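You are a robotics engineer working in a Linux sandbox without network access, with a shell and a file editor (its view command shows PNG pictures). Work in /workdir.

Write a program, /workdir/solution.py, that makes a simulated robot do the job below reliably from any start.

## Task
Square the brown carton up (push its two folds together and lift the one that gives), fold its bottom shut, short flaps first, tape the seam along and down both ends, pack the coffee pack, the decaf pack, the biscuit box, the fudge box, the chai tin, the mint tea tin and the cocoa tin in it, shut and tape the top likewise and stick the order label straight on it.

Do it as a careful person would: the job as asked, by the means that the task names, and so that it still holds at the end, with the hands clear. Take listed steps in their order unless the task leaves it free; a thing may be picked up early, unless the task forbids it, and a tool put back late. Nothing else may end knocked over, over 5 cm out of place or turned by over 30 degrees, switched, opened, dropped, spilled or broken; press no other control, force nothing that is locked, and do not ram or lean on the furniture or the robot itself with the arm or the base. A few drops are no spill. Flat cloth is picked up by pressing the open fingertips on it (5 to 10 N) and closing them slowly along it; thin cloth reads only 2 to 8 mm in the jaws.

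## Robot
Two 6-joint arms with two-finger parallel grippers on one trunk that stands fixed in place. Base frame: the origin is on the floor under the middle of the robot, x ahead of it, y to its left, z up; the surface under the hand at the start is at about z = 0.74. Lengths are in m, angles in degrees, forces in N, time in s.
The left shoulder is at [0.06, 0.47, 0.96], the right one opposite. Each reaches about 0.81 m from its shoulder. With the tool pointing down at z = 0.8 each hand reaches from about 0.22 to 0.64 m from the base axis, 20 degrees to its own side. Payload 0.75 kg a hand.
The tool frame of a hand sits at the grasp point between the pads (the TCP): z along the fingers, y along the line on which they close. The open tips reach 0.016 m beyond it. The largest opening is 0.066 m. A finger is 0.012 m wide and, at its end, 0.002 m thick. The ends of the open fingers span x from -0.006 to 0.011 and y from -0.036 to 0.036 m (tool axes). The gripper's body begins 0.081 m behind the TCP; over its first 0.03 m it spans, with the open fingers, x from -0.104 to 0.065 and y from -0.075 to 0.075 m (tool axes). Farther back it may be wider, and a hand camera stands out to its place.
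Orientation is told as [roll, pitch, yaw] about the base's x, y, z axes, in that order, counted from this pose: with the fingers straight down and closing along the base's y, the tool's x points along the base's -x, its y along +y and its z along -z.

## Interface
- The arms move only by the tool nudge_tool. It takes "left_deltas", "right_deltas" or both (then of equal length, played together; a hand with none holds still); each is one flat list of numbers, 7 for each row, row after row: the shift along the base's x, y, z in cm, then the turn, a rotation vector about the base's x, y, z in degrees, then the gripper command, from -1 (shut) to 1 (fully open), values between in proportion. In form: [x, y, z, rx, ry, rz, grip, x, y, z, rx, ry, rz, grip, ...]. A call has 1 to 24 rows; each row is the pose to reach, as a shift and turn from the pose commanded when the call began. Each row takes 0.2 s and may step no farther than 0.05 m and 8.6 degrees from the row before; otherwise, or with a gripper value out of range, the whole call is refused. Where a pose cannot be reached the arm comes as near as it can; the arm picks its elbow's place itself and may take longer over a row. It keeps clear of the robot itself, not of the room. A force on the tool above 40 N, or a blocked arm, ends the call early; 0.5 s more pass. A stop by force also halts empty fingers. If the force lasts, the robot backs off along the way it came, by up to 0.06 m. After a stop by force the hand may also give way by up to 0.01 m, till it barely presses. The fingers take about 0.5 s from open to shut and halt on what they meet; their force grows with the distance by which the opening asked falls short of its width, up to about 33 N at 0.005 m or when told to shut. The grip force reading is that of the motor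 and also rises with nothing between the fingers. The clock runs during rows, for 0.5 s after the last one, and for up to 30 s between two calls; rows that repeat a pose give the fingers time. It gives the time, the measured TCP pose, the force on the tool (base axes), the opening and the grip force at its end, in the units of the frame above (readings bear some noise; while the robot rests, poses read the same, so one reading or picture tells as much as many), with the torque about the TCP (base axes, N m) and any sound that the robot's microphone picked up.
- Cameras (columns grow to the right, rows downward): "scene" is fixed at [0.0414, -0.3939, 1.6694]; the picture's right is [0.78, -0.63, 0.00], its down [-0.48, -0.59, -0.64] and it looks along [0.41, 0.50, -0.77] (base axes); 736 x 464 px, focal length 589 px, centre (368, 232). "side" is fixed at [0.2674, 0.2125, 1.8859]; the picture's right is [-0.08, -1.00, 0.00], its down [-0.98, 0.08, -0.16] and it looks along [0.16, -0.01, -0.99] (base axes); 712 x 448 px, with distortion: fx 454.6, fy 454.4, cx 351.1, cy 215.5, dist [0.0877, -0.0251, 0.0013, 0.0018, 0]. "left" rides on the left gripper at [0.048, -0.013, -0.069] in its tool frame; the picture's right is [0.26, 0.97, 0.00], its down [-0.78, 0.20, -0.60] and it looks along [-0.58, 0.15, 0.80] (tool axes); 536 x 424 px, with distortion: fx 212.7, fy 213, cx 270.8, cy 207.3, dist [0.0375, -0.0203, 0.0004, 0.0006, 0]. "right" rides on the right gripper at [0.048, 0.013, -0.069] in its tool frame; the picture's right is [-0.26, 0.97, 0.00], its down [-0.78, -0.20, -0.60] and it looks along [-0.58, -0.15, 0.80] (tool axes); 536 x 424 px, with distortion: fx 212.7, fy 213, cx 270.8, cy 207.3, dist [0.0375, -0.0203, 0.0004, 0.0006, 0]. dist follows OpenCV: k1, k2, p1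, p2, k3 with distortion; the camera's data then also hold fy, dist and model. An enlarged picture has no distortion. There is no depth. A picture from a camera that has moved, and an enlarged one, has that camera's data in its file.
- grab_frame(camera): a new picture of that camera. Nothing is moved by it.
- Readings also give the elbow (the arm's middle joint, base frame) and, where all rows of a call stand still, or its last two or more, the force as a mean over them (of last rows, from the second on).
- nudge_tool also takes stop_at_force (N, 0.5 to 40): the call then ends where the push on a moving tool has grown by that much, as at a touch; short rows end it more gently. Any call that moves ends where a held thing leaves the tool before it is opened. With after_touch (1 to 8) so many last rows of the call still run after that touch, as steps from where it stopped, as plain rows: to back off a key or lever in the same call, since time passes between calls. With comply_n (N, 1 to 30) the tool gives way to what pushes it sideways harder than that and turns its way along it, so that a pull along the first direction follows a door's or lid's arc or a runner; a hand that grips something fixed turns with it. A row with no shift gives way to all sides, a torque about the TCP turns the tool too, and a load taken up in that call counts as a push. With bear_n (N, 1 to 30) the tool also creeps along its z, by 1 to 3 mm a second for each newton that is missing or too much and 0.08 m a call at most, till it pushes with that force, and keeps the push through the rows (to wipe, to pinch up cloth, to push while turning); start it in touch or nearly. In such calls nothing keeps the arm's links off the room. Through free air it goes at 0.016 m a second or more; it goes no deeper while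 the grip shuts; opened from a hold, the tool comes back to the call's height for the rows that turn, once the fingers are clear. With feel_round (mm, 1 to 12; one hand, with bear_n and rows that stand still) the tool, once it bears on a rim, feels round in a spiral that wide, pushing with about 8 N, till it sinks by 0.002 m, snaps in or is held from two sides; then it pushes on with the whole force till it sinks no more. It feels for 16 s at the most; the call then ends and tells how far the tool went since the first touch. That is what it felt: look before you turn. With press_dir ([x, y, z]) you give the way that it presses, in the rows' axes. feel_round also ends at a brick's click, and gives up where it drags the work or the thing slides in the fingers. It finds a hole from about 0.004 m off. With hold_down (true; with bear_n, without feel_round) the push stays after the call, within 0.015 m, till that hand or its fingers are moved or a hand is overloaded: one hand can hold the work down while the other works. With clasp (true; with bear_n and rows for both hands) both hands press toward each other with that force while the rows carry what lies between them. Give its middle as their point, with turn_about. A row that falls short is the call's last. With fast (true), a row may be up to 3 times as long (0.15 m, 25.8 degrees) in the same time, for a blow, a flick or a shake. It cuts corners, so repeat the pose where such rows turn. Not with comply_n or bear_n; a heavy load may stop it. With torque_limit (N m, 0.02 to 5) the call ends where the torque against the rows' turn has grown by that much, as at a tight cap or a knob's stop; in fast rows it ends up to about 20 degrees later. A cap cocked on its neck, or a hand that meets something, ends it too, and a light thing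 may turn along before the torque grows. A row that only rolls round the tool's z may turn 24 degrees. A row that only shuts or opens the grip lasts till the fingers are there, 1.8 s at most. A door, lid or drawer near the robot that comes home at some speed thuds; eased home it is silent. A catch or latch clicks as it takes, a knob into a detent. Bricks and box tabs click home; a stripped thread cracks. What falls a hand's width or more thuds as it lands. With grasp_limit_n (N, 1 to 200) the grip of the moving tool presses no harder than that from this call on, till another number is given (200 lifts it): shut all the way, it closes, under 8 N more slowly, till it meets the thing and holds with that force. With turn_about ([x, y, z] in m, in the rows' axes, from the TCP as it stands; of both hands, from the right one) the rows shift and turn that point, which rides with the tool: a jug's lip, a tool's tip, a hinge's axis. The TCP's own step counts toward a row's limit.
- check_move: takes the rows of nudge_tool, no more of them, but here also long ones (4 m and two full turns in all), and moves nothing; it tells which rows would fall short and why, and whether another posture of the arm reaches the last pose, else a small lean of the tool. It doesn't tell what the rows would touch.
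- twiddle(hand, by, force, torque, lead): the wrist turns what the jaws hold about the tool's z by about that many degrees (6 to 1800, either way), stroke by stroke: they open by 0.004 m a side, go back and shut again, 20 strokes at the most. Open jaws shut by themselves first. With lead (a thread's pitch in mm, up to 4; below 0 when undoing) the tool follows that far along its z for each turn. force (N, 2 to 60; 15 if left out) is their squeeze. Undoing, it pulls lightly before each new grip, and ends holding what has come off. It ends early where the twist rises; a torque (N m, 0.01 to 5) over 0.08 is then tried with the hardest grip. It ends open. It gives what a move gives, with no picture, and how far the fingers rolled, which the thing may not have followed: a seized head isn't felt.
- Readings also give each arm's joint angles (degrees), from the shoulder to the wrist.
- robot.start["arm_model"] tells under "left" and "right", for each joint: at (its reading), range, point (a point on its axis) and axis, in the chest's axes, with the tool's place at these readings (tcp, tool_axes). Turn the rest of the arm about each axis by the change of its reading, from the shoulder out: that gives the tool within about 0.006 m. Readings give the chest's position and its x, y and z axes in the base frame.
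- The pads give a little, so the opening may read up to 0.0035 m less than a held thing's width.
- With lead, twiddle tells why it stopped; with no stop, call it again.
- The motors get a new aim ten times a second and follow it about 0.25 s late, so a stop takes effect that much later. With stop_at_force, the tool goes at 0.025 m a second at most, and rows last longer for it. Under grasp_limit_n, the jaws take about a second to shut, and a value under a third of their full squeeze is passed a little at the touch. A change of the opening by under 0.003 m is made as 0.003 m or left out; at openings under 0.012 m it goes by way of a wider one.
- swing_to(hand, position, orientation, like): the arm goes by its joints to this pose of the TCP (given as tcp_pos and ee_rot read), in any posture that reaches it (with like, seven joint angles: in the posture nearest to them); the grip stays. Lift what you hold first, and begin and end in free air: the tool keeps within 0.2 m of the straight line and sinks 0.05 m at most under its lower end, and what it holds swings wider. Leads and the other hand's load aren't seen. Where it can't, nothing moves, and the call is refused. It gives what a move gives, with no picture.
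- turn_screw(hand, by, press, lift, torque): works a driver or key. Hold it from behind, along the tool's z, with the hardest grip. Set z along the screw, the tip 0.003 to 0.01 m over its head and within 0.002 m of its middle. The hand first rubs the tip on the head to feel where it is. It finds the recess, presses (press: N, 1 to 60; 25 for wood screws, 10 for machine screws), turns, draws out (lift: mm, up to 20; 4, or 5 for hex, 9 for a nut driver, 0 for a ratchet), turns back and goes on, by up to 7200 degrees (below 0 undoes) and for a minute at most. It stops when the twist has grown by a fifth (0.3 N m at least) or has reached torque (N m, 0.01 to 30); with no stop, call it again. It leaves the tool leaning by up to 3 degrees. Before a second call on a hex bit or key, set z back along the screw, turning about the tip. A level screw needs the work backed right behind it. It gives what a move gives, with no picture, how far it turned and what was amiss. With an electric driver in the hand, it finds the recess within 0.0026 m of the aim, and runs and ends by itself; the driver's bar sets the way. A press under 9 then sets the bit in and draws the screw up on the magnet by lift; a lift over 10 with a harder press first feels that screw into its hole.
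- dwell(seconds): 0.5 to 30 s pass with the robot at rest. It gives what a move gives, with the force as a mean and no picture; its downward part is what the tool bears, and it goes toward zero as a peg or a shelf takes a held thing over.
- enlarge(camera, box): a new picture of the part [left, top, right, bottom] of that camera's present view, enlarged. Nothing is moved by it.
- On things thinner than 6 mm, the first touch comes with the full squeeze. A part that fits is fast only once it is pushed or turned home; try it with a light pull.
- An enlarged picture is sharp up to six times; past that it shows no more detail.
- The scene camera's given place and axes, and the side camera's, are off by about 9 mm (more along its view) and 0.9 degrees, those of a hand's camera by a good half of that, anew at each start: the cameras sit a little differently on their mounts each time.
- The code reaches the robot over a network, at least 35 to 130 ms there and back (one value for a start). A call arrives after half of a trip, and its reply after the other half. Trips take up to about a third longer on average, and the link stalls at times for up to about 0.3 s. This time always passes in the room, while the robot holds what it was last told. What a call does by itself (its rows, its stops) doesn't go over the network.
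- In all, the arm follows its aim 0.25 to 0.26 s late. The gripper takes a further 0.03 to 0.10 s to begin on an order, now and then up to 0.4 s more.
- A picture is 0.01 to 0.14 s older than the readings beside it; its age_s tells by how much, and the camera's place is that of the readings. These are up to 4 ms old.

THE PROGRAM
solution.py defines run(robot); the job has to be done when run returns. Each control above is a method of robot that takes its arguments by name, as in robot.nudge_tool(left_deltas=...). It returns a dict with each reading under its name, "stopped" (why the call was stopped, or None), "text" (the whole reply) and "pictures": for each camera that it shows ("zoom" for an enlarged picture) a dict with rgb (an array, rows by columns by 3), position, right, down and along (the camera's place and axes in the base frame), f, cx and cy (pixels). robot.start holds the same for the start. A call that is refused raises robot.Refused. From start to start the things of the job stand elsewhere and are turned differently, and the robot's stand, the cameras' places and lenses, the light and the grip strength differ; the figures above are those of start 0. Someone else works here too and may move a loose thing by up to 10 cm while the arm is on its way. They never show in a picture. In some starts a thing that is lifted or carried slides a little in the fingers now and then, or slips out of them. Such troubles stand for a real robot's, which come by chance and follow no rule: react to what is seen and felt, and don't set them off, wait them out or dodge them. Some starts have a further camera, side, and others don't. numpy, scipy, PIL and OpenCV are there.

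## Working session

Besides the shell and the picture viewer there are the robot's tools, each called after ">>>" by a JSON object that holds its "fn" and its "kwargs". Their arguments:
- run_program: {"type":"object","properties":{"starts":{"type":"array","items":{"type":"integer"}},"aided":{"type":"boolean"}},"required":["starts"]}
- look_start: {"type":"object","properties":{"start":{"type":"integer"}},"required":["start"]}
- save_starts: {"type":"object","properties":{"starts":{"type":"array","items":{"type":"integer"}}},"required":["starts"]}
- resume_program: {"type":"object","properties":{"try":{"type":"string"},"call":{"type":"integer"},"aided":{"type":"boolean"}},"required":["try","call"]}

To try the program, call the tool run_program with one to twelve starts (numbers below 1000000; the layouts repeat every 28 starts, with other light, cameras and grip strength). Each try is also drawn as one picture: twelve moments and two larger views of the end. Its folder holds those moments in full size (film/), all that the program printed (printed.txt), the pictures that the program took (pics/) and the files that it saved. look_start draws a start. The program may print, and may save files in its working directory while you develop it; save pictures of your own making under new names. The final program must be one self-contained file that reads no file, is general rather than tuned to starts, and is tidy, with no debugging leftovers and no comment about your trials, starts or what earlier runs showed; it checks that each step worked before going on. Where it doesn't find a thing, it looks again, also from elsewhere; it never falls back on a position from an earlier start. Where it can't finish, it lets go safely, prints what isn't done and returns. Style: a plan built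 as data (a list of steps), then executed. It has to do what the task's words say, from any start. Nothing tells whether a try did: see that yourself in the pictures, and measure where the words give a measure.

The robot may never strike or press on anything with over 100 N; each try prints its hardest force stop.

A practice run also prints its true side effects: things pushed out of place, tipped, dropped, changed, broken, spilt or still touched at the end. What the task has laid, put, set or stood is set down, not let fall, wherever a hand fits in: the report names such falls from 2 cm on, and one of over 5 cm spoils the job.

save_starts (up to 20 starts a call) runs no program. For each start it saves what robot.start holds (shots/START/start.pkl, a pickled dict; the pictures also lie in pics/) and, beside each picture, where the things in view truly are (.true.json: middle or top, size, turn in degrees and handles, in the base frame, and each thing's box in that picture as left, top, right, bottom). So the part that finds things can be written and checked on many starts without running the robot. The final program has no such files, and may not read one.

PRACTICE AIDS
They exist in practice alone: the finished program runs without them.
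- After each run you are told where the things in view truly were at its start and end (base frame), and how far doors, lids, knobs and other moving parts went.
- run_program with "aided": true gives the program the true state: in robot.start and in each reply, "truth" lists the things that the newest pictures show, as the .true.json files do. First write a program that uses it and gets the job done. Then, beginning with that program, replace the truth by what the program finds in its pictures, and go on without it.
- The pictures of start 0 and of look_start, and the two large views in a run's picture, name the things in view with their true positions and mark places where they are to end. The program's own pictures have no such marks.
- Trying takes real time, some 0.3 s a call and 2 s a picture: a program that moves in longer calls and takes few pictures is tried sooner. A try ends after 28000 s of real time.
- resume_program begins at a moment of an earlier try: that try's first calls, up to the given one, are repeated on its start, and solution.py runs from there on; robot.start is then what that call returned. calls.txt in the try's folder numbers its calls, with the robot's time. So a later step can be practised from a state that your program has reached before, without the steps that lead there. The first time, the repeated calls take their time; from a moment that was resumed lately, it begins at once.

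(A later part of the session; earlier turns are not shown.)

```bash
cd /workdir; cat src/see.py
```

```text
# ---------------------------------------------------------------- pictures

TABLE = 0.74


class View:
    """A picture with the camera that took it."""

    def __init__(self, data, arm=None):
        self.rgb = np.ascontiguousarray(data["rgb"])
        R = np.column_stack([data["right"], data["down"], data["along"]])
        self.pose = self.told = Pose(data["position"], Rotation.from_matrix(R).as_matrix())
        self.K = np.array([[data["f"], 0, data["cx"]], [0, data.get("fy", data["f"]), data["cy"]], [0, 0, 1.0]])
        self.dist = np.array(data.get("dist", np.zeros(5)), float)
        self.size = np.array(self.rgb.shape[1::-1])
        self.clear = np.ones(self.rgb.shape[:2], bool)
        self.arm, self.masks = arm, {}
        if arm:
            self.joints = arm.joints
            self.in_hand = arm.told.inv() @ self.told
            self.tool = arm.chain(arm.joints)[2].inv() @ arm.told
            self.place()

    def place(self):
        """Puts a hand camera where the arm's calibration says it was."""
        arm = self.arm
        self.pose = arm.chain(self.joints + arm.offsets)[2] @ self.tool @ arm.lens @ self.in_hand

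    def grey(self):
        """Samples of the table's colour."""
        grid = np.array([[x, y, TABLE] for x in np.arange(0.3, 0.62, 0.01) for y in np.arange(-0.6, 0.6, 0.01)])
        rgb = self.at(self.rgb, self.project(grid[self.sees(grid)])).astype(float)
        return rgb[(rgb.min(1) > 0.75 * rgb.max(1)) & (rgb.max(1) > 45)]

    def balance(self, grey):
        """Scales the colours so that the table is 1 in each."""
        self.light = cv2.GaussianBlur((self.rgb / grey).astype(np.float32), (0, 0), 0.7)
        self.hsv = cv2.cvtColor(self.light, cv2.COLOR_RGB2HSV)

    def at(self, picture, pixels):
        px = np.clip(pixels.astype(int), 0, self.size - 1)
        return picture[px[:, 1], px[:, 0]]

    def sees(self, points, margin=2):
        c, px = self.pose.inv() @ points, self.project(points)
        ahead = c[:, 2] > 0.55 * np.hypot(c[:, 0], c[:, 1]) + 0.01
        return ahead & np.all((px > margin) & (px < self.size - margin), 1) & self.at(self.clear, px)

    def project(self, points):
        c = self.pose.inv() @ np.atleast_2d(points)
        depth = np.maximum(c[:, 2], 1e-3)
        x, y = c[:, 0] / depth, c[:, 1] / depth
        k1, k2, p1, p2, k3 = self.dist
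        r2 = np.minimum(x * x + y * y, 3.0)
        g = 1 + r2 * (k1 + r2 * (k2 + r2 * k3))
        u = x * g + 2 * p1 * x * y + p2 * (r2 + 2 * x * x)
        v = y * g + 2 * p2 * x * y + p1 * (r2 + 2 * y * y)
        return np.column_stack([u * self.K[0, 0] + self.K[0, 2], v * self.K[1, 1] + self.K[1, 2]])

    def sights(self, pixels):
        """The directions of pixels, in the camera's axes."""
        if not len(pixels):
            return np.zeros((0, 3))
        n = cv2.undistortPoints(np.asarray(pixels, float).reshape(-1, 1, 2), self.K, self.dist).reshape(-1, 2)
        return units(np.column_stack([n, np.ones(len(n))]))


def units(v):
    return v / np.linalg.norm(v, axis=-1, keepdims=True)


class Colour:
    """A hue with the saturation and brightness (the table's is 1) that go with it."""

    def __init__(self, hue, spread, saturation, brightness=(0.15, 9.0), tint=None):
        self.hue, self.spread, self.saturation, self.brightness = hue, spread, saturation, brightness
        rgb = cv2.cvtColor(np.float32([[[hue, 1, 1]]]), cv2.COLOR_HSV2RGB)[0, 0]
        self.tint = np.float32(unit(rgb - rgb.mean()) if tint is None else tint)

    def mask(self, view, pale=False):
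        """Where a picture shows it; a pale face, seen aslant, counts only if that is asked for."""
        least = min(self.saturation[0], 0.33) if pale else self.saturation[0]
        if (self, least) not in view.masks:
            h, s, v = cv2.split(view.hsv)
            view.masks[self, least] = ((np.abs(wrap(h - self.hue)) <= self.spread) & (s >= least) & (s <= self.saturation[1])
                                       & (v >= self.brightness[0]) & (v <= self.brightness[1]))
        return view.masks[self, least]


CARD = Colour(32, 11, (0.24, 0.66))
VIVID = Colour(0, 180, (0.35, 1))
ROLL = Colour(31, 11, (0.33, 1))
RED = Colour(3, 11, (0.5, 1))
BLACK = Colour(0, 180, (0, 0.4), (0, 0.55), tint=-np.ones(3) / 6)
DARK = Colour(0, 180, (0, 0.4), (0, 0.4))
WHITE = Colour(0, 180, (0, 0.25), (1.15, 9), tint=np.ones(3) / 6)

# ---------------------------------------------------------------- shapes


def block(size, at=(0, 0, 0), rounded=0.0):
    """The corners of a block that stands on the point given."""
    signs = np.array([[a, b, c] for a in (-1, 1) for b in (-1, 1) for c in (-1, 1)])
    cuts = 0.586 * rounded * (1 - np.eye(3)) if rounded else np.zeros((1, 3))
    return np.vstack([signs * (np.array(size) / 2 - cut) for cut in cuts]) + at + Z * size[2] / 2


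def drum(radius, height, at):
    return np.array([heading(a) * radius + Z * z for a in range(0, 360, 15) for z in (0, height)]) + at


def edges_of(points):
    """The edges of a convex body: for each, its two ends and the normals of its two faces."""
    hull = ConvexHull(points)
    normal = hull.equations[:, :3]
    return np.array([[*points[np.delete(corners, k)], normal[i], normal[j]]
                     for i, corners in enumerate(hull.simplices) for k, j in enumerate(hull.neighbors[i])
                     if i < j and normal[i] @ normal[j] < 0.999])


def border(a, b, face, outward):
    """The free edge of a thin sheet."""
    return [a, b, face, unit(0.05 * outward - face)]


class Thing:
    """A rigid thing of coloured parts, [(colour, edges), ...].

    It is searched for by blocks, [(colour, size, foot), ...], and kept clear of by its bulk, (size, foot);
    in a hand, by balls that cover it.
    """

    def __init__(self, name, parts, blocks, period=180, bulk=None):
        self.name, self.parts, self.blocks, self.period = name, parts, blocks, period
        self.size, self.foot = map(np.array, bulk or blocks[0][1:])
        self.state = self.pose = None
        self.pieces, self.on_table, self.has_fallen = [self], True, False
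        self.weight, self.centre, self.contact = 0.8, Z * self.size[2] / 2, np.zeros(3)
        self.balls = np.array([[*self.centre + x * (self.size[0] - self.size[1]) * X, 0.03] for x in (-0.5, 0, 0.5)])

    def arrange(self, state):
        """Stands it on the table at (x, y, yaw)."""
        self.state = np.array(state, float)
        self.pose = Pose(vec(*state[:2], TABLE), rot(Z, state[2]))

    def tip(self):
        """Lays a packet or a tin on its side, or back on its bottom."""
        (colour, edges), (length, width, height) = self.parts[0], self.size
        self.size, self.centre, self.period = vec(length, height, width), Z * width / 2, 90 if length == height else 180
        self.parts = [(colour, edges[..., [0, 2, 1]] + np.outer([1, 1, 0, 0], [0, -height / 2, width / 2]))]
        self.blocks = [(colour, self.size, self.foot)]

    def bulk(self):
        return [(self.pose @ Pose(self.foot + Z * self.size[2] / 2), self.size)] if self.pose and self.on_table else []

    def gap(self, point):
        """How far from a point its bulk lies, seen from above."""
        return norm(np.maximum(np.abs(self.pose.inv() @ vec(*point[:2], TABLE) - self.foot) - self.size / 2, 0)[:2])

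    def shadow(self, view):
        return np.zeros(view.clear.shape, bool)


def place_of(pose):
    return vec(*pose.p[:2], math.degrees(math.atan2(pose.R[1, 0], pose.R[0, 0])))


def packet(name, size, colour, rounded=0.0):
    return Thing(name, [(colour, edges_of(block(size, rounded=rounded)))], [(colour, size, (0, 0, 0))])


def tin(name, colour):
    shape = np.vstack([block((0.0454, 0.0454, 0.001)), block((0.0474, 0.0474, 0.0001), (0, 0, 0.0357))])
    return Thing(name, [(colour, edges_of(shape))], [(colour, (0.048, 0.048, 0.036), (0, 0, 0))], 90)


def goods():
    return [packet("coffee pack", (0.095, 0.048, 0.034), BLACK, 0.006),
            packet("decaf pack", (0.095, 0.048, 0.034), Colour(223, 14, (0.42, 1)), 0.0065),
            packet("biscuit box", (0.1, 0.045, 0.03), Colour(43, 7, (0.62, 1))),
            packet("fudge box", (0.075, 0.045, 0.028), Colour(338, 12, (0.28, 0.8))),
            tin("chai tin", Colour(3, 11, (0.36, 1))),
            tin("mint tea tin", Colour(115, 30, (0.22, 1))),
            tin("cocoa tin", Colour(22, 7, (0.55, 1)))]


def flat_carton():
    """The flat carton about its middle: the flaps' edges lie along y, the folds along x."""
    edges = [border(vec(0.137 * s, -0.202, 0.0138), vec(0.137 * s, 0.032, 0.0138), Z, s * X) for s in (-1, 1)]
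    for y, low, high in ((-0.204, 0.006, 0.0138), (0.203, 0.0005, 0.008)):
        edges += [[vec(-0.045, y, z), vec(0.045, y, z), face, Y * np.sign(y)] for z, face in ((low, -Z), (high, Z))]
        edges += [[vec(0.055 * s, y - 0.001 * np.sign(y), z), vec(0.128 * s, y - 0.001 * np.sign(y), z), face, Y * np.sign(y)]
                  for s in (-1, 1) for z, face in ((low, -Z), (high, Z))]
    return Thing("flat carton", [(CARD, np.array(edges))], [(CARD, (0.272, 0.407, 0.004), (0, 0, 0.006))])


def tape_gun():
    """The gun lying on its side, about the middle of its outline: x runs from the handle to the roller."""
    handle, roll = (RED, (0.1305, 0.022, 0.03), (-0.08825, -0.017, 0.014)), (0.036, 0.0085, 0.005)
    parts = [(RED, block(*handle[1:], 0.006)), (ROLL, drum(0.054, 0.048, roll)), (RED, drum(0.0357, 0.001, roll + 0.0474 * Z))]
    gun = Thing("tape gun", [(colour, edges_of(shape)) for colour, shape in parts],
                [handle, (RED, (0.06, 0.06, 0.002), (*roll[:2], 0.052))], 360, ((0.307, 0.125, 0.058), (0, 0, 0)))
    gun.weight, gun.centre, gun.contact = 5.5, vec(0.025, -0.005, 0.029), vec(0.1415, -0.0505, 0.029)
    gun.balls = np.array([[x, -0.017, 0.029, 0.02] for x in (-0.14, -0.11, -0.08)]
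                         + [[0.036, 0.0085, 0.029, 0.06], [0.095, -0.025, 0.029, 0.035], [0.138, -0.044, 0.029, 0.032]])
    return gun


def order_label(height=0.075):
    """The label, so high over the table, with the bulk of its feeder: x runs from its free end inward."""
    size, foot = (0.114, 0.076, 0.0002), (0, 0, height)
    label = Thing("order label", [(WHITE, edges_of(block(size, foot)))], [(WHITE, size, foot)], 180, ((0.15, 0.11, height), (0.018, 0, 0)))
    label.weight, label.balls = 0.0, np.array([[0, 0, height - drop, 0.045] for drop in (0.015, 0.05)])
    return label


LENGTH, WIDTH, FLAP, BOARD = 0.24, 0.17, 0.086, 0.0035
SPANS, HINGES = vec(WIDTH, LENGTH, WIDTH, LENGTH), vec(0.047, 0.051, 0.047, 0.051)  # of the walls toward +x, +y, -x and -y
PANELS = np.column_stack([np.r_[SPANS + 2 * BOARD, SPANS - 0.006, SPANS - 0.006], np.full(12, BOARD), np.r_[2 * HINGES, np.full(8, FLAP)]])
SEAM = np.array([[x, 0, BOARD / 2] for x in np.linspace(-0.11, 0.11, 23)])
FLAT = 2  # the angle between the walls of the flat carton
SHEAR, LOWER, UPPER, SHORT, LONG = 3, [4, 5, 6, 7], [8, 9, 10, 11], [8, 10], [9, 11]  # places in the carton's state


class Carton:
    """Four walls and eight flaps; its x runs along the long walls, its z along the tube.

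    Its state holds x, y, yaw, the angle between the walls and how far each flap is folded in. Lying, it is
    placed by the wall that it lies on, else by its middle. A flap has the same number as a piece and in the state.
    """

    name = "carton"

    def __init__(self):
        self.pieces = [Thing("panel", [(CARD, edges_of(block(size)))], [(CARD, size, (0, 0, 0))]) for size in PANELS]
        self.state = self.pose = None
        self.lying = self.on_table = True

    def arrange(self, state):
        self.state = np.array(state, float)
        facing, across = heading(90 - state[SHEAR]), heading(180 - state[SHEAR])
        outward = np.tile([facing, Y, -facing, -Y], (3, 1))
        middles = np.tile([X * LENGTH, across * WIDTH, -X * LENGTH, -across * WIDTH], (3, 1)) / 2 + outward * BOARD / 2
        folds = np.radians(np.r_[np.zeros(4), state[4:]])[:, None]
        up = np.repeat([Z, -Z, Z], 4, 0) * np.cos(folds) - outward * np.sin(folds)
        along = np.cross(Z, outward)
        R = rot(Z, state[2]) @ (np.column_stack([Y, Z, X]) if self.lying else np.eye(3))
        axes = R @ np.stack([along, np.cross(up, along), up], 2)
        feet = (middles + np.r_[-HINGES, -HINGES, HINGES][:, None] * Z) @ R.T
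        corners = feet[:, None] + (np.array([[-0.5, 0, 0], [0.5, 0, 0], [0.5, 0, 1], [-0.5, 0, 1]]) * PANELS[:, None]) @ axes.transpose(0, 2, 1)
        lowest = (corners[..., 2].min(1) - np.abs(axes[:, 2, 1]) * BOARD / 2).min()
        self.pose = Pose(vec(*(state[:2] - self.lying * (R @ middles[3])[:2]), TABLE - lowest), R)
        self.corners = corners + self.pose.p
        for piece, foot, own in zip(self.pieces, feet, axes):
            piece.pose = Pose(self.pose.p + foot, own)

    def expect(self, places, values):
        state = self.state.copy()
        state[places] = values
        self.arrange(state)

    @property
    def ground(self):
        """The frame on the table by which it is placed."""
        return Pose(vec(*self.state[:2], TABLE), rot(Z, self.state[2]))

    @property
    def top(self):
        """The frame in the middle between the upper long flaps' hinges."""
        return self.pose @ Pose(Z * HINGES[1])

    def bulk(self):
        return [block for piece in self.pieces for block in piece.bulk()] if self.on_table else []

    def shadow(self, view, shrink=1):
        """Where a picture, made so many times smaller, should show it."""
        mask = np.zeros(view.size[::-1] // shrink, np.uint8)
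        for corners in view.project(self.corners.reshape(-1, 3)).reshape(-1, 4, 2):
            cv2.fillConvexPoly(mask, np.int32(16 * np.clip(corners / shrink - 0.5, -1500, 1500)), 1, shift=4)
        return mask > 0


# ---------------------------------------------------------------- fitting


def solve(misses, x, sigma, soft, rounds=4, likely=None):
    """Makes the misses small, paying little heed to those well over `soft`; x keeps within about sigma of what is likely."""
    likely, x = x if likely is None else likely, np.array(x, float)
    for _ in range(rounds):
        r = misses(x)
        J = np.column_stack([(misses(x + 1e-3 * step) - r) / 1e-3 for step in np.diag(sigma)])
        weight = 0.25 / (soft ** 2 + r ** 2)
        step = np.linalg.solve(J.T @ (J * weight[:, None]) + np.eye(len(x)), -J.T @ (weight * r) - (x - likely) / sigma)
        x += step * sigma
        if np.abs(step).max() < 0.003:
            break
    return x, misses(x)


def trace(view, thing, reach, covered=None):
    """Finds a thing's outline within so many pixels of where it should be, but where other pieces cover the background.

    Gives rows of (sight, edge's start, edge's end), and for how many it looked.
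    """
    found, sought = [np.zeros((0, 3, 3))], 0
    eye = thing.pose.inv() @ view.pose.p
    for colour, edges in thing.parts:
        a, b, one, other = edges.transpose(1, 0, 2)
        rim = np.sum(one * (eye - a), 1) * np.sum(other * (eye - a), 1) < 0
        a, b, out = a[rim], b[rim], (one + other)[rim]
        across = units(np.cross(a - eye, b - eye))
        flip = (np.sum(across * out, 1) < 0)[:, None]
        a, b, across = np.where(flip, b, a), np.where(flip, a, b), np.where(flip, -across, across)
        length = view.K[0, 0] * np.linalg.norm(units(a - eye) - units(b - eye), axis=1)
        count = np.where(length < 3, 0, np.ceil(np.sqrt(length / 2))).astype(int)
        if not count.sum():
            continue
        which = np.repeat(np.arange(len(a)), count)
        points = a[which] + (b - a)[which] * np.concatenate([(np.arange(n) + 1) / (n + 1) for n in count])[:, None]
        px = view.project(thing.pose @ points)
        normal = units(view.project(thing.pose @ (points + 1e-4 * across[which])) - px + 1e-9)
        open_to_view = view.sees(thing.pose @ points, 5) & view.at(view.clear, px + 3 * normal)
        if covered is not None:
            open_to_view &= ~(view.at(covered, px + 2.5 * normal) | view.at(covered, px + 6 * normal))
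        steps = np.arange(-reach - 3, reach + 3.1, 0.5)
        line = np.float32(px[:, None] + steps[:, None] * normal[:, None] - 0.5)
        tint = cv2.remap(view.light, line[..., 0], line[..., 1], cv2.INTER_LINEAR) @ colour.tint
        fall = np.minimum(tint[:, 3:-9], tint[:, 1:-11] + 0.05) - np.maximum(tint[:, 9:-3], tint[:, 12:])
        best, rows = 6 + np.argmax(fall * (1 - 0.2 * np.abs(steps[6:-6]) / reach), 1), np.arange(len(px))
        near = tint[rows[:, None], best[:, None] + np.arange(-4, 5)]
        slope = np.maximum(-np.diff(near, axis=1), 0) ** 2 + 1e-12
        px = px + normal * (steps[best] + slope @ np.arange(-1.75, 1.8, 0.5) / slope.sum(1))[:, None]
        own = colour.mask(view, pale=True)
        open_to_view &= view.at(view.clear, px + 3 * normal)
        if colour is not BLACK:
            open_to_view &= ~view.at(DARK.mask(view), px + 3 * normal)
        ok = open_to_view & (fall[rows, best - 6] > 0.045) & (view.at(own, px - 1.5 * normal) | view.at(own, px - 2.5 * normal))
        found.append(np.stack([view.sights(px[ok]), a[which][ok], b[which][ok]], 1))
        sought += open_to_view.sum()
    return np.concatenate(found), sought


def off_edge(view, thing, traced):
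    """By how many pixels traced points lie outside the thing's edges."""
    eye = thing.pose.inv() @ view.pose
    across = units(np.cross(traced[:, 1] - eye.p, traced[:, 2] - eye.p))
    return view.K[0, 0] * np.sum(across * (traced[:, 0] @ eye.R.T), 1)


def paint(views, colour, heights, cells):
    """For places on the table: 1 where the views agree on a body of this colour between two heights, -1 where on none."""
    votes, weights = 0.0, 0.1
    for view in views:
        mask = cv2.morphologyEx(colour.mask(view).astype(np.uint8), cv2.MORPH_CLOSE, np.ones((5, 5))) > 0
        levels = [np.column_stack([cells, np.full(len(cells), TABLE + z)]) for z in heights]
        seen = np.array([view.sees(points) for points in levels])
        filled = np.all(~seen | [view.at(mask, view.project(points)) for points in levels], 0)
        steep = np.maximum(units(view.pose.p - levels[0])[:, 2], 0) ** 2
        weight = steep * np.where(filled, seen.mean(0), 1.0)
        votes, weights = votes + weight * (2.0 * filled - 1), weights + weight
    return votes / weights


def search(views, thing, area, avoid=(), cell=0.004):
    """The likeliest place (x, y, yaw) of a thing within an area (two corners), and how well it fits, from 0 to 1."""
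    reach = max(norm(np.abs(foot[:2]) + np.array(size[:2]) / 2) for _, size, foot in thing.blocks) + 0.015
    half = math.ceil(reach / cell)
    xs, ys = (np.arange(low - half * cell, high + half * cell, cell) for low, high in zip(*area))
    cells = np.stack(np.meshgrid(xs, ys, indexing="ij"), -1)
    maps = [np.float32(paint(views, colour, (foot[2] + 0.25 * size[2], foot[2] + size[2]), cells.reshape(-1, 2))).reshape(cells.shape[:2])
            for colour, size, foot in thing.blocks]
    free = np.ones(cells.shape[:2], bool)
    for at, radius in avoid:
        free &= np.linalg.norm(cells - at[:2], axis=-1) > radius
    local = np.stack(np.meshgrid(*[np.arange(-half, half + 1) * cell] * 2, indexing="ij"), -1)
    best = (None, -np.inf)
    for yaw in np.arange(-thing.period / 2, thing.period / 2, min(15.0, 0.6 / reach)):
        fit = 0.0
        for (_, size, foot), painted in zip(thing.blocks, maps):
            beyond = (np.abs(local @ rot(Z, yaw)[:2, :2] - foot[:2]) - np.array(size[:2]) / 2).max(-1)
            core, ring = (beyond < 0) & (beyond > -0.03), (beyond > 0.002) & (beyond < 0.012)
            fit = fit + cv2.filter2D(painted, -1, np.float32(core / core.sum() - ring / ring.sum()), borderType=cv2.BORDER_CONSTANT)
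        fit = np.where(free, fit / 2 / len(maps), -1)[half:-half, half:-half]
        i, j = np.unravel_index(np.argmax(fit), fit.shape)
        if fit[i, j] > best[1]:
            best = (vec(*cells[i + half, j + half], yaw), float(fit[i, j]))
    return best


def refine(views, thing, sigma=(0.05, 0.05, 10)):
    """Fits a thing's state, where sigma lets it vary, to its outline; gives the share of the outline in view that fits."""
    sigma, state = np.array(sigma, float), thing.state.copy()
    free = sigma > 0
    likely = state[free]
    for reach, soft in ((9, 3.0), (5, 1.2), (3, 0.6)):
        shadows = [thing.shadow(view) for view in views]
        traces = [(view, piece, *trace(view, piece, reach, covered)) for view, covered in zip(views, shadows) for piece in thing.pieces]
        if sum(len(t[2]) for t in traces) < 8:
            return 0.0

        def misses(x):
            state[free] = x
            thing.arrange(state)
            return np.concatenate([off_edge(*t[:3]) for t in traces if len(t[2])])
        left = solve(misses, state[free], sigma[free], soft, likely=likely)[1]
    rim = max(2, 0.5 / norm(views[0].pose.p - thing.pose.p))  # from close by, a rounded edge shows pale
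    return float(np.sum((left > -rim) & (left < 2)) / (sum(t[3] for t in traces) + 3))


def climb(score, state, sigma):
    """Steps a state, by ever smaller shares of sigma, to where the score is greatest."""
    best = score(state)
    for size in (1, 0.5, 0.25, 0.12):
        before = -np.inf
        while best > before:
            before = best
            for step in size * np.diag(sigma)[sigma > 0]:
                best, state = max([(best, state)] + [(score(trial), trial) for trial in (state + step, state - step)], key=lambda t: t[0])
    return state


def match(views, carton, sigma, lookalikes):
    """Lays the carton over the card that the views show, from afar; gives the share of it in view that shows as card.

    What lies within the points of a lookalike doesn't count.
    """
    likely, maps = carton.state, []
    for view in views:
        card = CARD.mask(view)
        shown = np.float32(np.where(card, 1, -1) * (view.clear & (card | ~(BLACK.mask(view) | VIVID.mask(view)))))
        for points in lookalikes:
            if view.sees(points).any():
                cv2.fillConvexPoly(shown, cv2.convexHull(np.int32(np.clip(view.project(points), -1500, 1500))), 0)
        area = (4 * norm(view.pose.p - carton.pose.p) / view.K[0, 0]) ** 2
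        maps.append(area * cv2.resize(shown, tuple(view.size // 4), interpolation=cv2.INTER_AREA))
    under = lambda: np.concatenate([shown[carton.shadow(view, 4)] for view, shown in zip(views, maps)])

    def score(state):
        carton.arrange(state)
        return under().sum() - np.repeat([2e-4, 5e-4], [4, 8]) @ (np.abs(state - likely) / np.maximum(sigma, 1e-9))
    state = climb(score, likely, sigma * (np.arange(12) < 3))
    for flap in LONG + SHORT if sigma[UPPER].any() else []:
        state = max((np.where(np.arange(12) == flap, fold, state) for fold in (state[flap], 0, 30, 60, 90)), key=score)
    carton.arrange(climb(score, state, sigma))
    return float(np.maximum(under(), 0).sum() / (np.abs(under()).sum() + 1e-4))


def taped_share(views, top, line):
    """The share of some points in the top's frame that show tape: it is redder than the card on both sides."""
    def redness(view, side):
        rgb = np.mean([view.at(view.light, view.project(top @ (np.array(line) + y * Y))) for y in side + np.linspace(-0.008, 0.008, 5)], 0)
        return np.log((rgb[:, 0] + 0.01) / (rgb[:, 1] + 0.01))
    shown = [view.sees(top @ line) & (redness(view, 0) > np.maximum(redness(view, 0.048), redness(view, -0.048)) + 0.055) for view in views]
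    return float(np.mean(np.any(shown, 0)))
```

```bash
cd /workdir; cat src/fold.py
```

```text
# ---------------------------------------------------------------- the job: the carton


def on_flap(top, outward, along, fold, radius, off=0.0):
    """A point on an upper flap's outer face, or so far off it, and that face's normal; `outward` tells which flap."""
    hinge = outward * (vec(LENGTH, WIDTH, 0) + BOARD) / 2 + along + Z * (HINGES[int(outward[1] != 0)] - HINGES[1])
    c, s = math.cos(math.radians(fold)), math.sin(math.radians(fold))
    normal = outward * c + Z * s
    return top @ (hinge + radius * (Z * c - outward * s) + (BOARD + off) * normal), top.R @ normal


def pinch(flap, along, depth, skew, roll):
    """The tool pose that has a flap between the pads, so far from its free edge."""
    return flap.pose @ Pose((along, 0, FLAP - depth), tool_axes(rot(Y, skew) @ -Z, roll * Y))


def at_fold(carton, shear, forward, up=0.0, width=0.066):
    """The right hand's pose, leaning forward, with its outer fingertip at the lying carton's fold that gives."""
    fold = vec(0, -0.117, 0.003 + up) - WIDTH * rot(X, -shear) @ Y
    return carton.ground @ fingertip(fold, rot(X, np.interp(shear, [10, 90], [15, 40])) @ tool_axes(lean(forward, 0), Y), -width / 2)


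class Folder(Eyes):
    """Squares, moves, folds and turns the carton."""

    def lean_for_fold(self):
        return best_of([(less(ease(self.right, [at_fold(self.carton, shear, forward) for shear in (FLAT, 60, 133)], enough=5), abs(forward - 8) / 10), forward)
                        for forward in (0, 8, 15, 22, 30, 38)], "reach the carton's fold")

    def free_fold(self):
        """Slides the flat carton away from what leaves the right hand too little room at its fold."""
        rig, right, carton = self.rig, self.right, self.carton
        hand = lambda across, up: at_fold(carton, FLAT, self.lean_for_fold(), up).shifted(across * carton.ground.R[:, 1])
        lack = 0.003 - rig.clearance(right, 0.066, self.obstacles(carton)[1:])(hand(-0.026, 0))
        if lack < 0 or carton.state[SHEAR] > 6:
            return
        shift = (lack + 0.012) * carton.ground.R[:, 1]
        for item in self.goods.values():
            if gap_to(carton.bulk(), item.pose @ block(item.size) - shift) < 0.005:
                self.fetch(item)
        self.approach(carton, lambda: ({right: [hand(0.07, 0.07)]}, None))
        rig.move(right, hand(0.07, 0.016), speed=0.1)
        rig.push(right, hand(0.07, 0.004), hand(0.07, 0.004).shifted(shift), load=-4 * Z, speed=0.04)
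        rig.move(right, right.aim.shifted(0.07 * Z))
        carton.expect([0, 1], carton.state[:2] + shift[:2])
        self.watch()

    def square(self):
        """Pushes the flat carton's folds together, raises the one that gives and creases the tube open.

        It gives only to a push between its two layers, so the fingertips find their height from the table.
        On the way up the right jaws narrow, till they sit on the corner and can press it down.
        """
        rig, left, right, carton = self.rig, self.left, self.right, self.carton
        first = FLAT if carton.state[SHEAR] < 6 else min(carton.state[SHEAR], 80)
        width = lambda shear: np.interp(shear, [max(first, 30), max(first + 10, 70)], [0.066, 0.014])
        straddle = lambda shear, forward, up=0.0: at_fold(carton, shear, forward, up, width(shear))

        def fence(shear, x):
            up = np.interp(shear, [62, 100], [0, 0.065])
            axes = tool_axes(lean(np.interp(shear, [30, 62, 100], [18, 24, 58]), -90), Y)
            return carton.ground @ fingertip(vec(x, 0.124 - up / math.tan(math.radians(shear)), 0.004 + up), axes, -0.004)

        def plan():
            across, room = carton.ground.R[:, 1], rig.clearance(left, 0.008, self.obstacles(carton)[1:])
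            stand = lambda x: fence(first, x).shifted(0.008 * across + 0.003 * Z)
            places = [(less(ease(left, [stand(x), fence(100, x)], room), 100 * abs(x)), x) for x in (0, -0.015, 0.015, -0.03, 0.03)]
            if all(score is None for score, _ in places):
                self.fetch(min(self.goods.values(), key=lambda item: item.gap(stand(0).p)))
                return plan()
            x, forward = best_of(places, "hold the carton's fold"), self.lean_for_fold()
            return {left: [stand(x).shifted(0.075 * Z)], right: [straddle(first, forward).shifted(0.07 * Z - 0.026 * across)]}, (x, forward)

        def squeeze(*shears):
            """Takes the fingers along with the folds; gives how far they are apart in the end."""
            rig.follow({left: [fence(s, x) for s in shears], right: [straddle(s, forward, up) for s in shears]}, speed=0.07, touching=self.arms,
                       grips={right: [jaws(width(s)) for s in shears]},
                       loads={left: [-0.85 * (push(s) @ across) * across - np.interp(s, [55, 62], [4, 0]) * Z for s in shears],
                              right: [push(s) for s in shears]})
            return norm(left.pose @ vec(0.0025, 0, 0.016) - right.pose @ vec(0.0025, -0.033, 0.016))

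        x, forward = self.approach(carton, plan)
        across, up = carton.ground.R[:, 1], (0.001, 0.0025, -0.0005)[self.attempt % 3] if first == FLAT else 0.0
        ready = {left: fence(first, x).shifted(0.008 * across + 0.003 * Z), right: straddle(first, forward).shifted(-0.026 * across)}
        push = lambda s: (carton.ground.R @ unit(LENGTH * Y + WIDTH * rot(X, -s) @ Y) * np.interp(s, [FLAT, 5, 10, 20, 45, 90], [6, 21, 21, 15, 8, 3])
                          - np.interp(s, [80, 100], [0, 6]) * Z)
        rig.grip(left, 0.008, grasp_limit_n=200)
        rig.follow({arm: [pose] for arm, pose in ready.items()}, speed=0.1)
        rig.settle(left, right, within=0.003)
        if first == FLAT:
            rig.follow({left: [ready[left].shifted(-0.005 * Z)], right: [ready[right].shifted(-0.011 * Z)]},
                       loads=dict.fromkeys(self.arms, -2 * Z), speed=0.03, touching=self.arms)
            up += (right.pose @ vec(0.0025, -0.033, 0.016))[2] - TABLE - 0.006 * math.sin(math.radians(forward))
            for gap in (0.026, 0.02, 0.014, 0.008):
                rig.move(right, straddle(first, forward, up).shifted(-gap * across), speed=0.03)
            carton.expect([0, 1], carton.state[:2] + 0.008 * across[:2])  # the left fingertip keeps its hold on the table
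        rig.follow({left: [fence(first, x)], right: [straddle(first, forward, up)]}, loads={left: -4 * Z}, speed=0.03, touching=self.arms)
        apart = squeeze(first, first)
        if first == FLAT and not 0.005 < apart - squeeze(5, 10, 20, 30) < 0.026:
            squeeze(20, 10, first)
            rig.follow({arm: [pose, pose.shifted(0.08 * Z)] for arm, pose in ready.items()}, touching=self.arms)
            raise Failed("the fold doesn't give")
        squeeze(*[s for s in (10, 20, 30, 40, 50, 55, 62, 70, 80, 90, 100) if s > (30 if first == FLAT else first)])
        rig.push(left, left.aim.shifted(0.02 * across), left.aim.shifted(0.14 * across + 0.06 * Z), speed=0.2)
        rig.push(right, *[straddle(s, forward) for s in (110, 120, 133)], load=[push(s) for s in (110, 120, 133)], speed=0.07)
        rig.wait(8)
        rig.push(right, *[straddle(s, forward) for s in (125, 115, 105, 95, 85)], load=np.outer([-5, -5, -4, -2, 0], Z), speed=0.08)
        rig.move(right, right.aim.back(0.06))
        carton.expect(SHEAR, 88)
        self.watch()

    def is_square(self):
        return abs(self.carton.state[SHEAR] - 90) < 10

    def carry_by_flap(self, options, way, what):
        """Pinches a flap in the easiest of some manners and takes the carton along a way.

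        A manner is (cost, arm, flap, how far the pinch may bend it at first, along, depth, skew, roll).
        """
        rig, carton = self.rig, self.carton
        hover = lambda pose, distance: pose.back(distance).shifted(0.02 * Z)

        def plan():
            scored, around = [], self.obstacles(carton)
            for cost, arm, number, bend, *manner in options:
                flap = carton.pieces[number]
                pose = pinch(flap, *manner)
                first = pose.turned(flap.pose.R[:, 0], bend)
                poses = [place @ carton.pose.inv() @ pose for place in way()]
                score = ease(arm, [hover(first, 0.06), first] + poses + [poses[-1].back(0.06)], enough=4)
                beside = [block for piece in carton.pieces[4:] if piece is not flap for block in piece.bulk()]
                if score and ease(arm, [first], rig.clearance(arm, 0.045, beside)) and ease(arm, poses, rig.clearance(arm, 0.045, around)):
                    scored.append((score - cost, (arm, first, pose)))
            arm, first, _ = choice = best_of(scored, what)
            return {arm: [hover(first, 0.045)]}, choice

        arm, first, pose = self.approach(carton, plan)
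        rig.move(arm, first, speed=0.08, grip=jaws(0.045))
        if rig.grip(arm, 0, grasp_limit_n=200) < 0.0008:
            raise Failed("the flap isn't between the fingers")
        rig.push(arm, *[place @ carton.pose.inv() @ pose for place in way()], speed=0.1, spin=35)
        rig.grip(arm, 0.04, hold=2)
        rig.move(arm, arm.aim.back(0.06))

    def stand_up(self):
        """Stands the tube on the work spot with its bottom flaps up."""
        carton = self.carton
        end = Pose(vec(*SPOT, TABLE + HINGES[1] + FLAP), np.column_stack([Y, X, -Z]))
        half = vec(LENGTH / 2 + BOARD, WIDTH / 2 + BOARD, HINGES[1] + FLAP)

        def way():
            poses = [carton.pose.toward(end, t) for t in np.linspace(0, 1, 17)]
            return [Pose(vec(*pose.p[:2], TABLE + np.abs(pose.R[2]) @ half + 0.04), pose.R) for pose in poses] + [end]

        self.carry_by_flap([(abs(skew - 30) / 10 + 80 * along - bend / 4, arm, LOWER[1], bend, -arm.side * along, 0.012, -arm.side * skew, roll)
                            for arm, bend, along, skew, roll in product(self.arms, (0, -8, -14), (0, 0.025, 0.06), (30, 45), (1, -1))],
                           way, "stand the carton up")
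        carton.lying = False
        carton.arrange(np.r_[SPOT, 90, 90, np.zeros(8)])
        self.watch()

    def is_standing(self):
        return not self.carton.lying

    def shift(self, yaw, lift):
        """Brings the carton onto the work spot at a yaw, by an upright long flap."""
        carton = self.carton
        end = lambda: Pose(vec(*SPOT, carton.pose.p[2]), rot(Z, yaw))
        way = lambda: [carton.pose.toward(end(), t).shifted(lift * Z) for t in np.linspace(0, 1, 7)] + [end()]
        for _ in range(4):
            if carton.pose.is_near(end(), 0.015, 5) or self.are_folded(LONG, 25):
                return
            self.carry_by_flap([(abs(skew) / 20 + abs(carton.state[flap]) / 3, arm, flap, 0, 0, 0.016, skew, roll) for arm in self.arms
                                for flap in LONG for skew in (0, -20, 20, -35, 35) for roll in (1, -1)], way, "move the carton")
            carton.expect([0, 1, 2], [*SPOT, yaw])
            self.watch()
        raise Failed("the carton doesn't get to the work spot")

    def fold_short(self, most, slants):
        """Folds both short flaps in, past level, and holds them there till the creases keep them down."""
        rig, carton = self.rig, self.carton

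        def hand(arm, fold, off=0.0):
            top = carton.top.turned(Z, 180 * (carton.state[2] < 0))
            point, normal = on_flap(top, arm.side * X, -0.042 * Y, fold, 0.055, off)
            slant = np.tan(np.radians([np.interp(fold, [0, most], slants), 25]))
            return fingertip(point, top.R @ tool_axes(-vec(arm.side * slant[0], slant[1], 1), X)), normal

        def sweep(folds, force):
            rig.follow({arm: [hand(arm, fold)[0] for fold in folds] for arm in self.arms}, speed=0.08, touching=self.arms,
                       loads={arm: [-force(fold) * hand(arm, fold)[1] for fold in folds] for arm in self.arms})

        first = lambda: min(0, *carton.state[SHORT])
        self.approach(carton, lambda: ({arm: [hand(arm, first(), 0.03)[0].shifted(0.06 * Z)] for arm in self.arms}, None))
        rig.follow({arm: [arm.aim] * 3 + [hand(arm, first(), 0.014)[0]] for arm in self.arms}, grips=dict.fromkeys(self.arms, -1), grasp_limit_n=200)
        rig.settle(*self.arms, within=0.003)
        sweep(np.linspace(first(), most, 14), lambda fold: np.interp(fold, [0, 70], [0, 6.5]))
        rig.wait(8)
        sweep(np.linspace(most - 15, most / 2, 5), lambda fold: np.interp(fold, [most / 2 + 15, most - 15], [0, 3]))
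        rig.follow({arm: [arm.aim.shifted(0.14 * Z)] for arm in self.arms})
        carton.expect(SHORT, 0.61 * most)
        self.watch()

    def are_folded(self, flaps, least):
        return self.carton.state[flaps].min() > least

    def trap_short(self):
        """Wedges the springy short flaps down and folds one long flap over them, which then keeps them in."""
        rig, left, right, carton = self.rig, self.left, self.right, self.carton
        wedge = lambda: carton.top @ fingertip(vec(0.052, 0.015, -0.008), rot(Y, -20) @ tool_axes(lean(12, 90), -X), -0.034)

        def hand(fold):
            pose = max((fingertip(vec(0.097, (WIDTH + BOARD) / 2, 0.055), tool_axes(lean(45, 180), roll * Y)) for roll in (1, -1)), key=lambda p: p.R[2, 0])
            return carton.top @ pose.turned(X, fold, Y * (WIDTH + BOARD) / 2)

        first = lambda: hand(carton.state[LONG[0]])
        self.approach(carton, lambda: ({left: [wedge().shifted(0.14 * Z)], right: [first().back(0.065)]}, None))
        rig.follow({left: [wedge().shifted(0.06 * Z)], right: [first()]}, speed=0.08, grips={right: jaws(0.033)})
        if rig.grip(right, 0, grasp_limit_n=200) < 0.0008:
            raise Failed("the flap isn't between the fingers")
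        rig.push(left, wedge(), load=-3 * Z)
        rig.push(right, *map(hand, (10, 20, 30, 45)), load=-4 * Z, spin=25)
        rig.push(left, wedge().shifted(0.14 * Z), wedge().shifted(0.15 * Z + 0.1 * Y), speed=0.12)
        rig.push(right, hand(55), hand(70), load=-4 * Z, spin=25)
        rig.wait(4)
        rig.push(right, hand(55), hand(40), spin=25)
        rig.grip(right, 0.033, hold=2)
        rig.move(right, hand(40).back(0.07))
        carton.expect(LONG[0], 40)
        self.watch()

    def fold_long(self):
        """Folds both long flaps shut; the left hand stays on them, a finger on each.

        Stiff flaps are folded together, each backing the other; one that is creased is pinned down first.
        """
        rig, left, right, carton = self.rig, self.left, self.right, self.carton

        def hand(arm, share, off=0.0):
            first = carton.state[LONG[arm is right]]
            fold = np.interp(share, [0, 1], [np.interp(first, [-90, 0, 8, 48], [-90, 0, 0, 38]), 90])
            point, normal = on_flap(carton.top, arm.side * Y, X * (-0.027 if arm is left else -0.05), fold, np.interp(fold, [0, 45], [0.076, 0.064]), off)
            axes = carton.top.R @ tool_axes(lean(45 if arm is left else 52, -90 * arm.side), -X)
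            return fingertip(point, axes, -0.033 * (arm is left)), normal * np.clip(0.2 + 4.5 * share, 0, 1)

        def sweep(shares, forces):
            rig.follow({arm: [hand(arm, share)[0] for share in shares[arm]] for arm in self.arms}, speed=0.06, touching=self.arms,
                       loads={arm: [-force * hand(arm, share)[1] for share in shares[arm]] for arm, force in zip(self.arms, forces)})

        self.approach(carton, lambda: ({arm: [hand(arm, 0, 0.04)[0].shifted(0.04 * Z)] for arm in self.arms}, None))
        rig.follow({arm: [arm.aim] * 2 + [hand(arm, 0, 0.014)[0]] for arm in self.arms}, grips={right: -1}, grasp_limit_n=200)
        rig.settle(left, right, within=0.003)
        before, shares = carton.pose, np.linspace(0, 1, 10)
        if carton.state[LONG[0]] > 20:
            sweep({left: shares, right: [0]}, (7, 0))
            sweep({left: [1], right: shares}, (14, 7))
        else:
            sweep({left: shares, right: shares}, (7, 7))
        pivot = left.aim @ vec(0.0025, -0.033, 0.016)
        way = [left.aim.turned(carton.top.R[:, 1], 7, pivot).turned(Z, turn, pivot) for turn in (0, 13, 26, 38)] + [left.aim.turned(Z, 38, pivot)]
        rig.push(left, *way, load=np.outer([-7, -7, -7, -7, -15], Z), spin=25)
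        self.holding = left.aim
        rig.move(right, right.aim.shifted(0.015 * Z), right.aim.back(0.12).shifted(0.03 * Z))
        carton.expect(UPPER, 90)
        self.watch(right)
        if not (self.are_folded(LONG, 80) and before.is_near(carton.pose, 0.02, 6)):
            raise Failed("a long flap isn't held down")

    def turn_over(self):
        """Takes the carton between two fingertips below its middle, so that its weight helps as they roll it over, and sets it down."""
        rig, carton = self.rig, self.carton

        def hand(arm, x, height, roll, off=0.0):
            along = lean(79, -90 * arm.side)
            axes = tool_axes(along, rot(along, roll * arm.side) @ (-arm.side * X))
            return carton.pose @ fingertip(vec(x, arm.side * (WIDTH / 2 + BOARD + off), TABLE + height - carton.pose.p[2]), axes)

        def go(*way, force=6.0, **options):
            rig.follow({arm: [hand(arm, *point) for point in way] for arm in self.arms}, speed=0.1, touching=self.arms,
                       loads={arm: -arm.side * force * carton.pose.R[:, 1] for arm in self.arms}, **options)

        self.approach(carton, lambda: ({arm: [hand(arm, 0.012, 0.15, -55, 0.06)] for arm in self.arms}, None))
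        rig.follow({arm: [arm.aim] * 3 + [hand(arm, 0.012, 0.101, -55, 0.012)] for arm in self.arms}, grips=dict.fromkeys(self.arms, -1), grasp_limit_n=200)
        rig.settle(*self.arms)
        go((0.012, 0.101, -55), hold=1)
        go((0.012, 0.21, -55))
        go((0.027, 0.21, 20), (0.042, 0.21, 90))
        go((0.042, 0.15, 90), hold=4)
        go((0.002, 0.12, 110), (-0.018, 0.0905, 130))
        go((-0.018, 0.0905, 130, 0.005), (-0.018, 0.11, 130, 0.04), (-0.018, 0.16, 130, 0.06), force=0.0)

    def is_open_side_up(self):
        """Whether the carton stands with its taped side out of sight."""
        carton = self.carton
        carton.expect(LOWER + UPPER, [90] * 4 + [0] * 4)
        if taped_share(self.watch(), carton.top.shifted((FLAP - BOARD) * Z), SEAM) > 0.5:
            carton.expect(LOWER + UPPER, [0] * 4 + [90] * 4)
        return not self.are_folded(LONG, 45)
```

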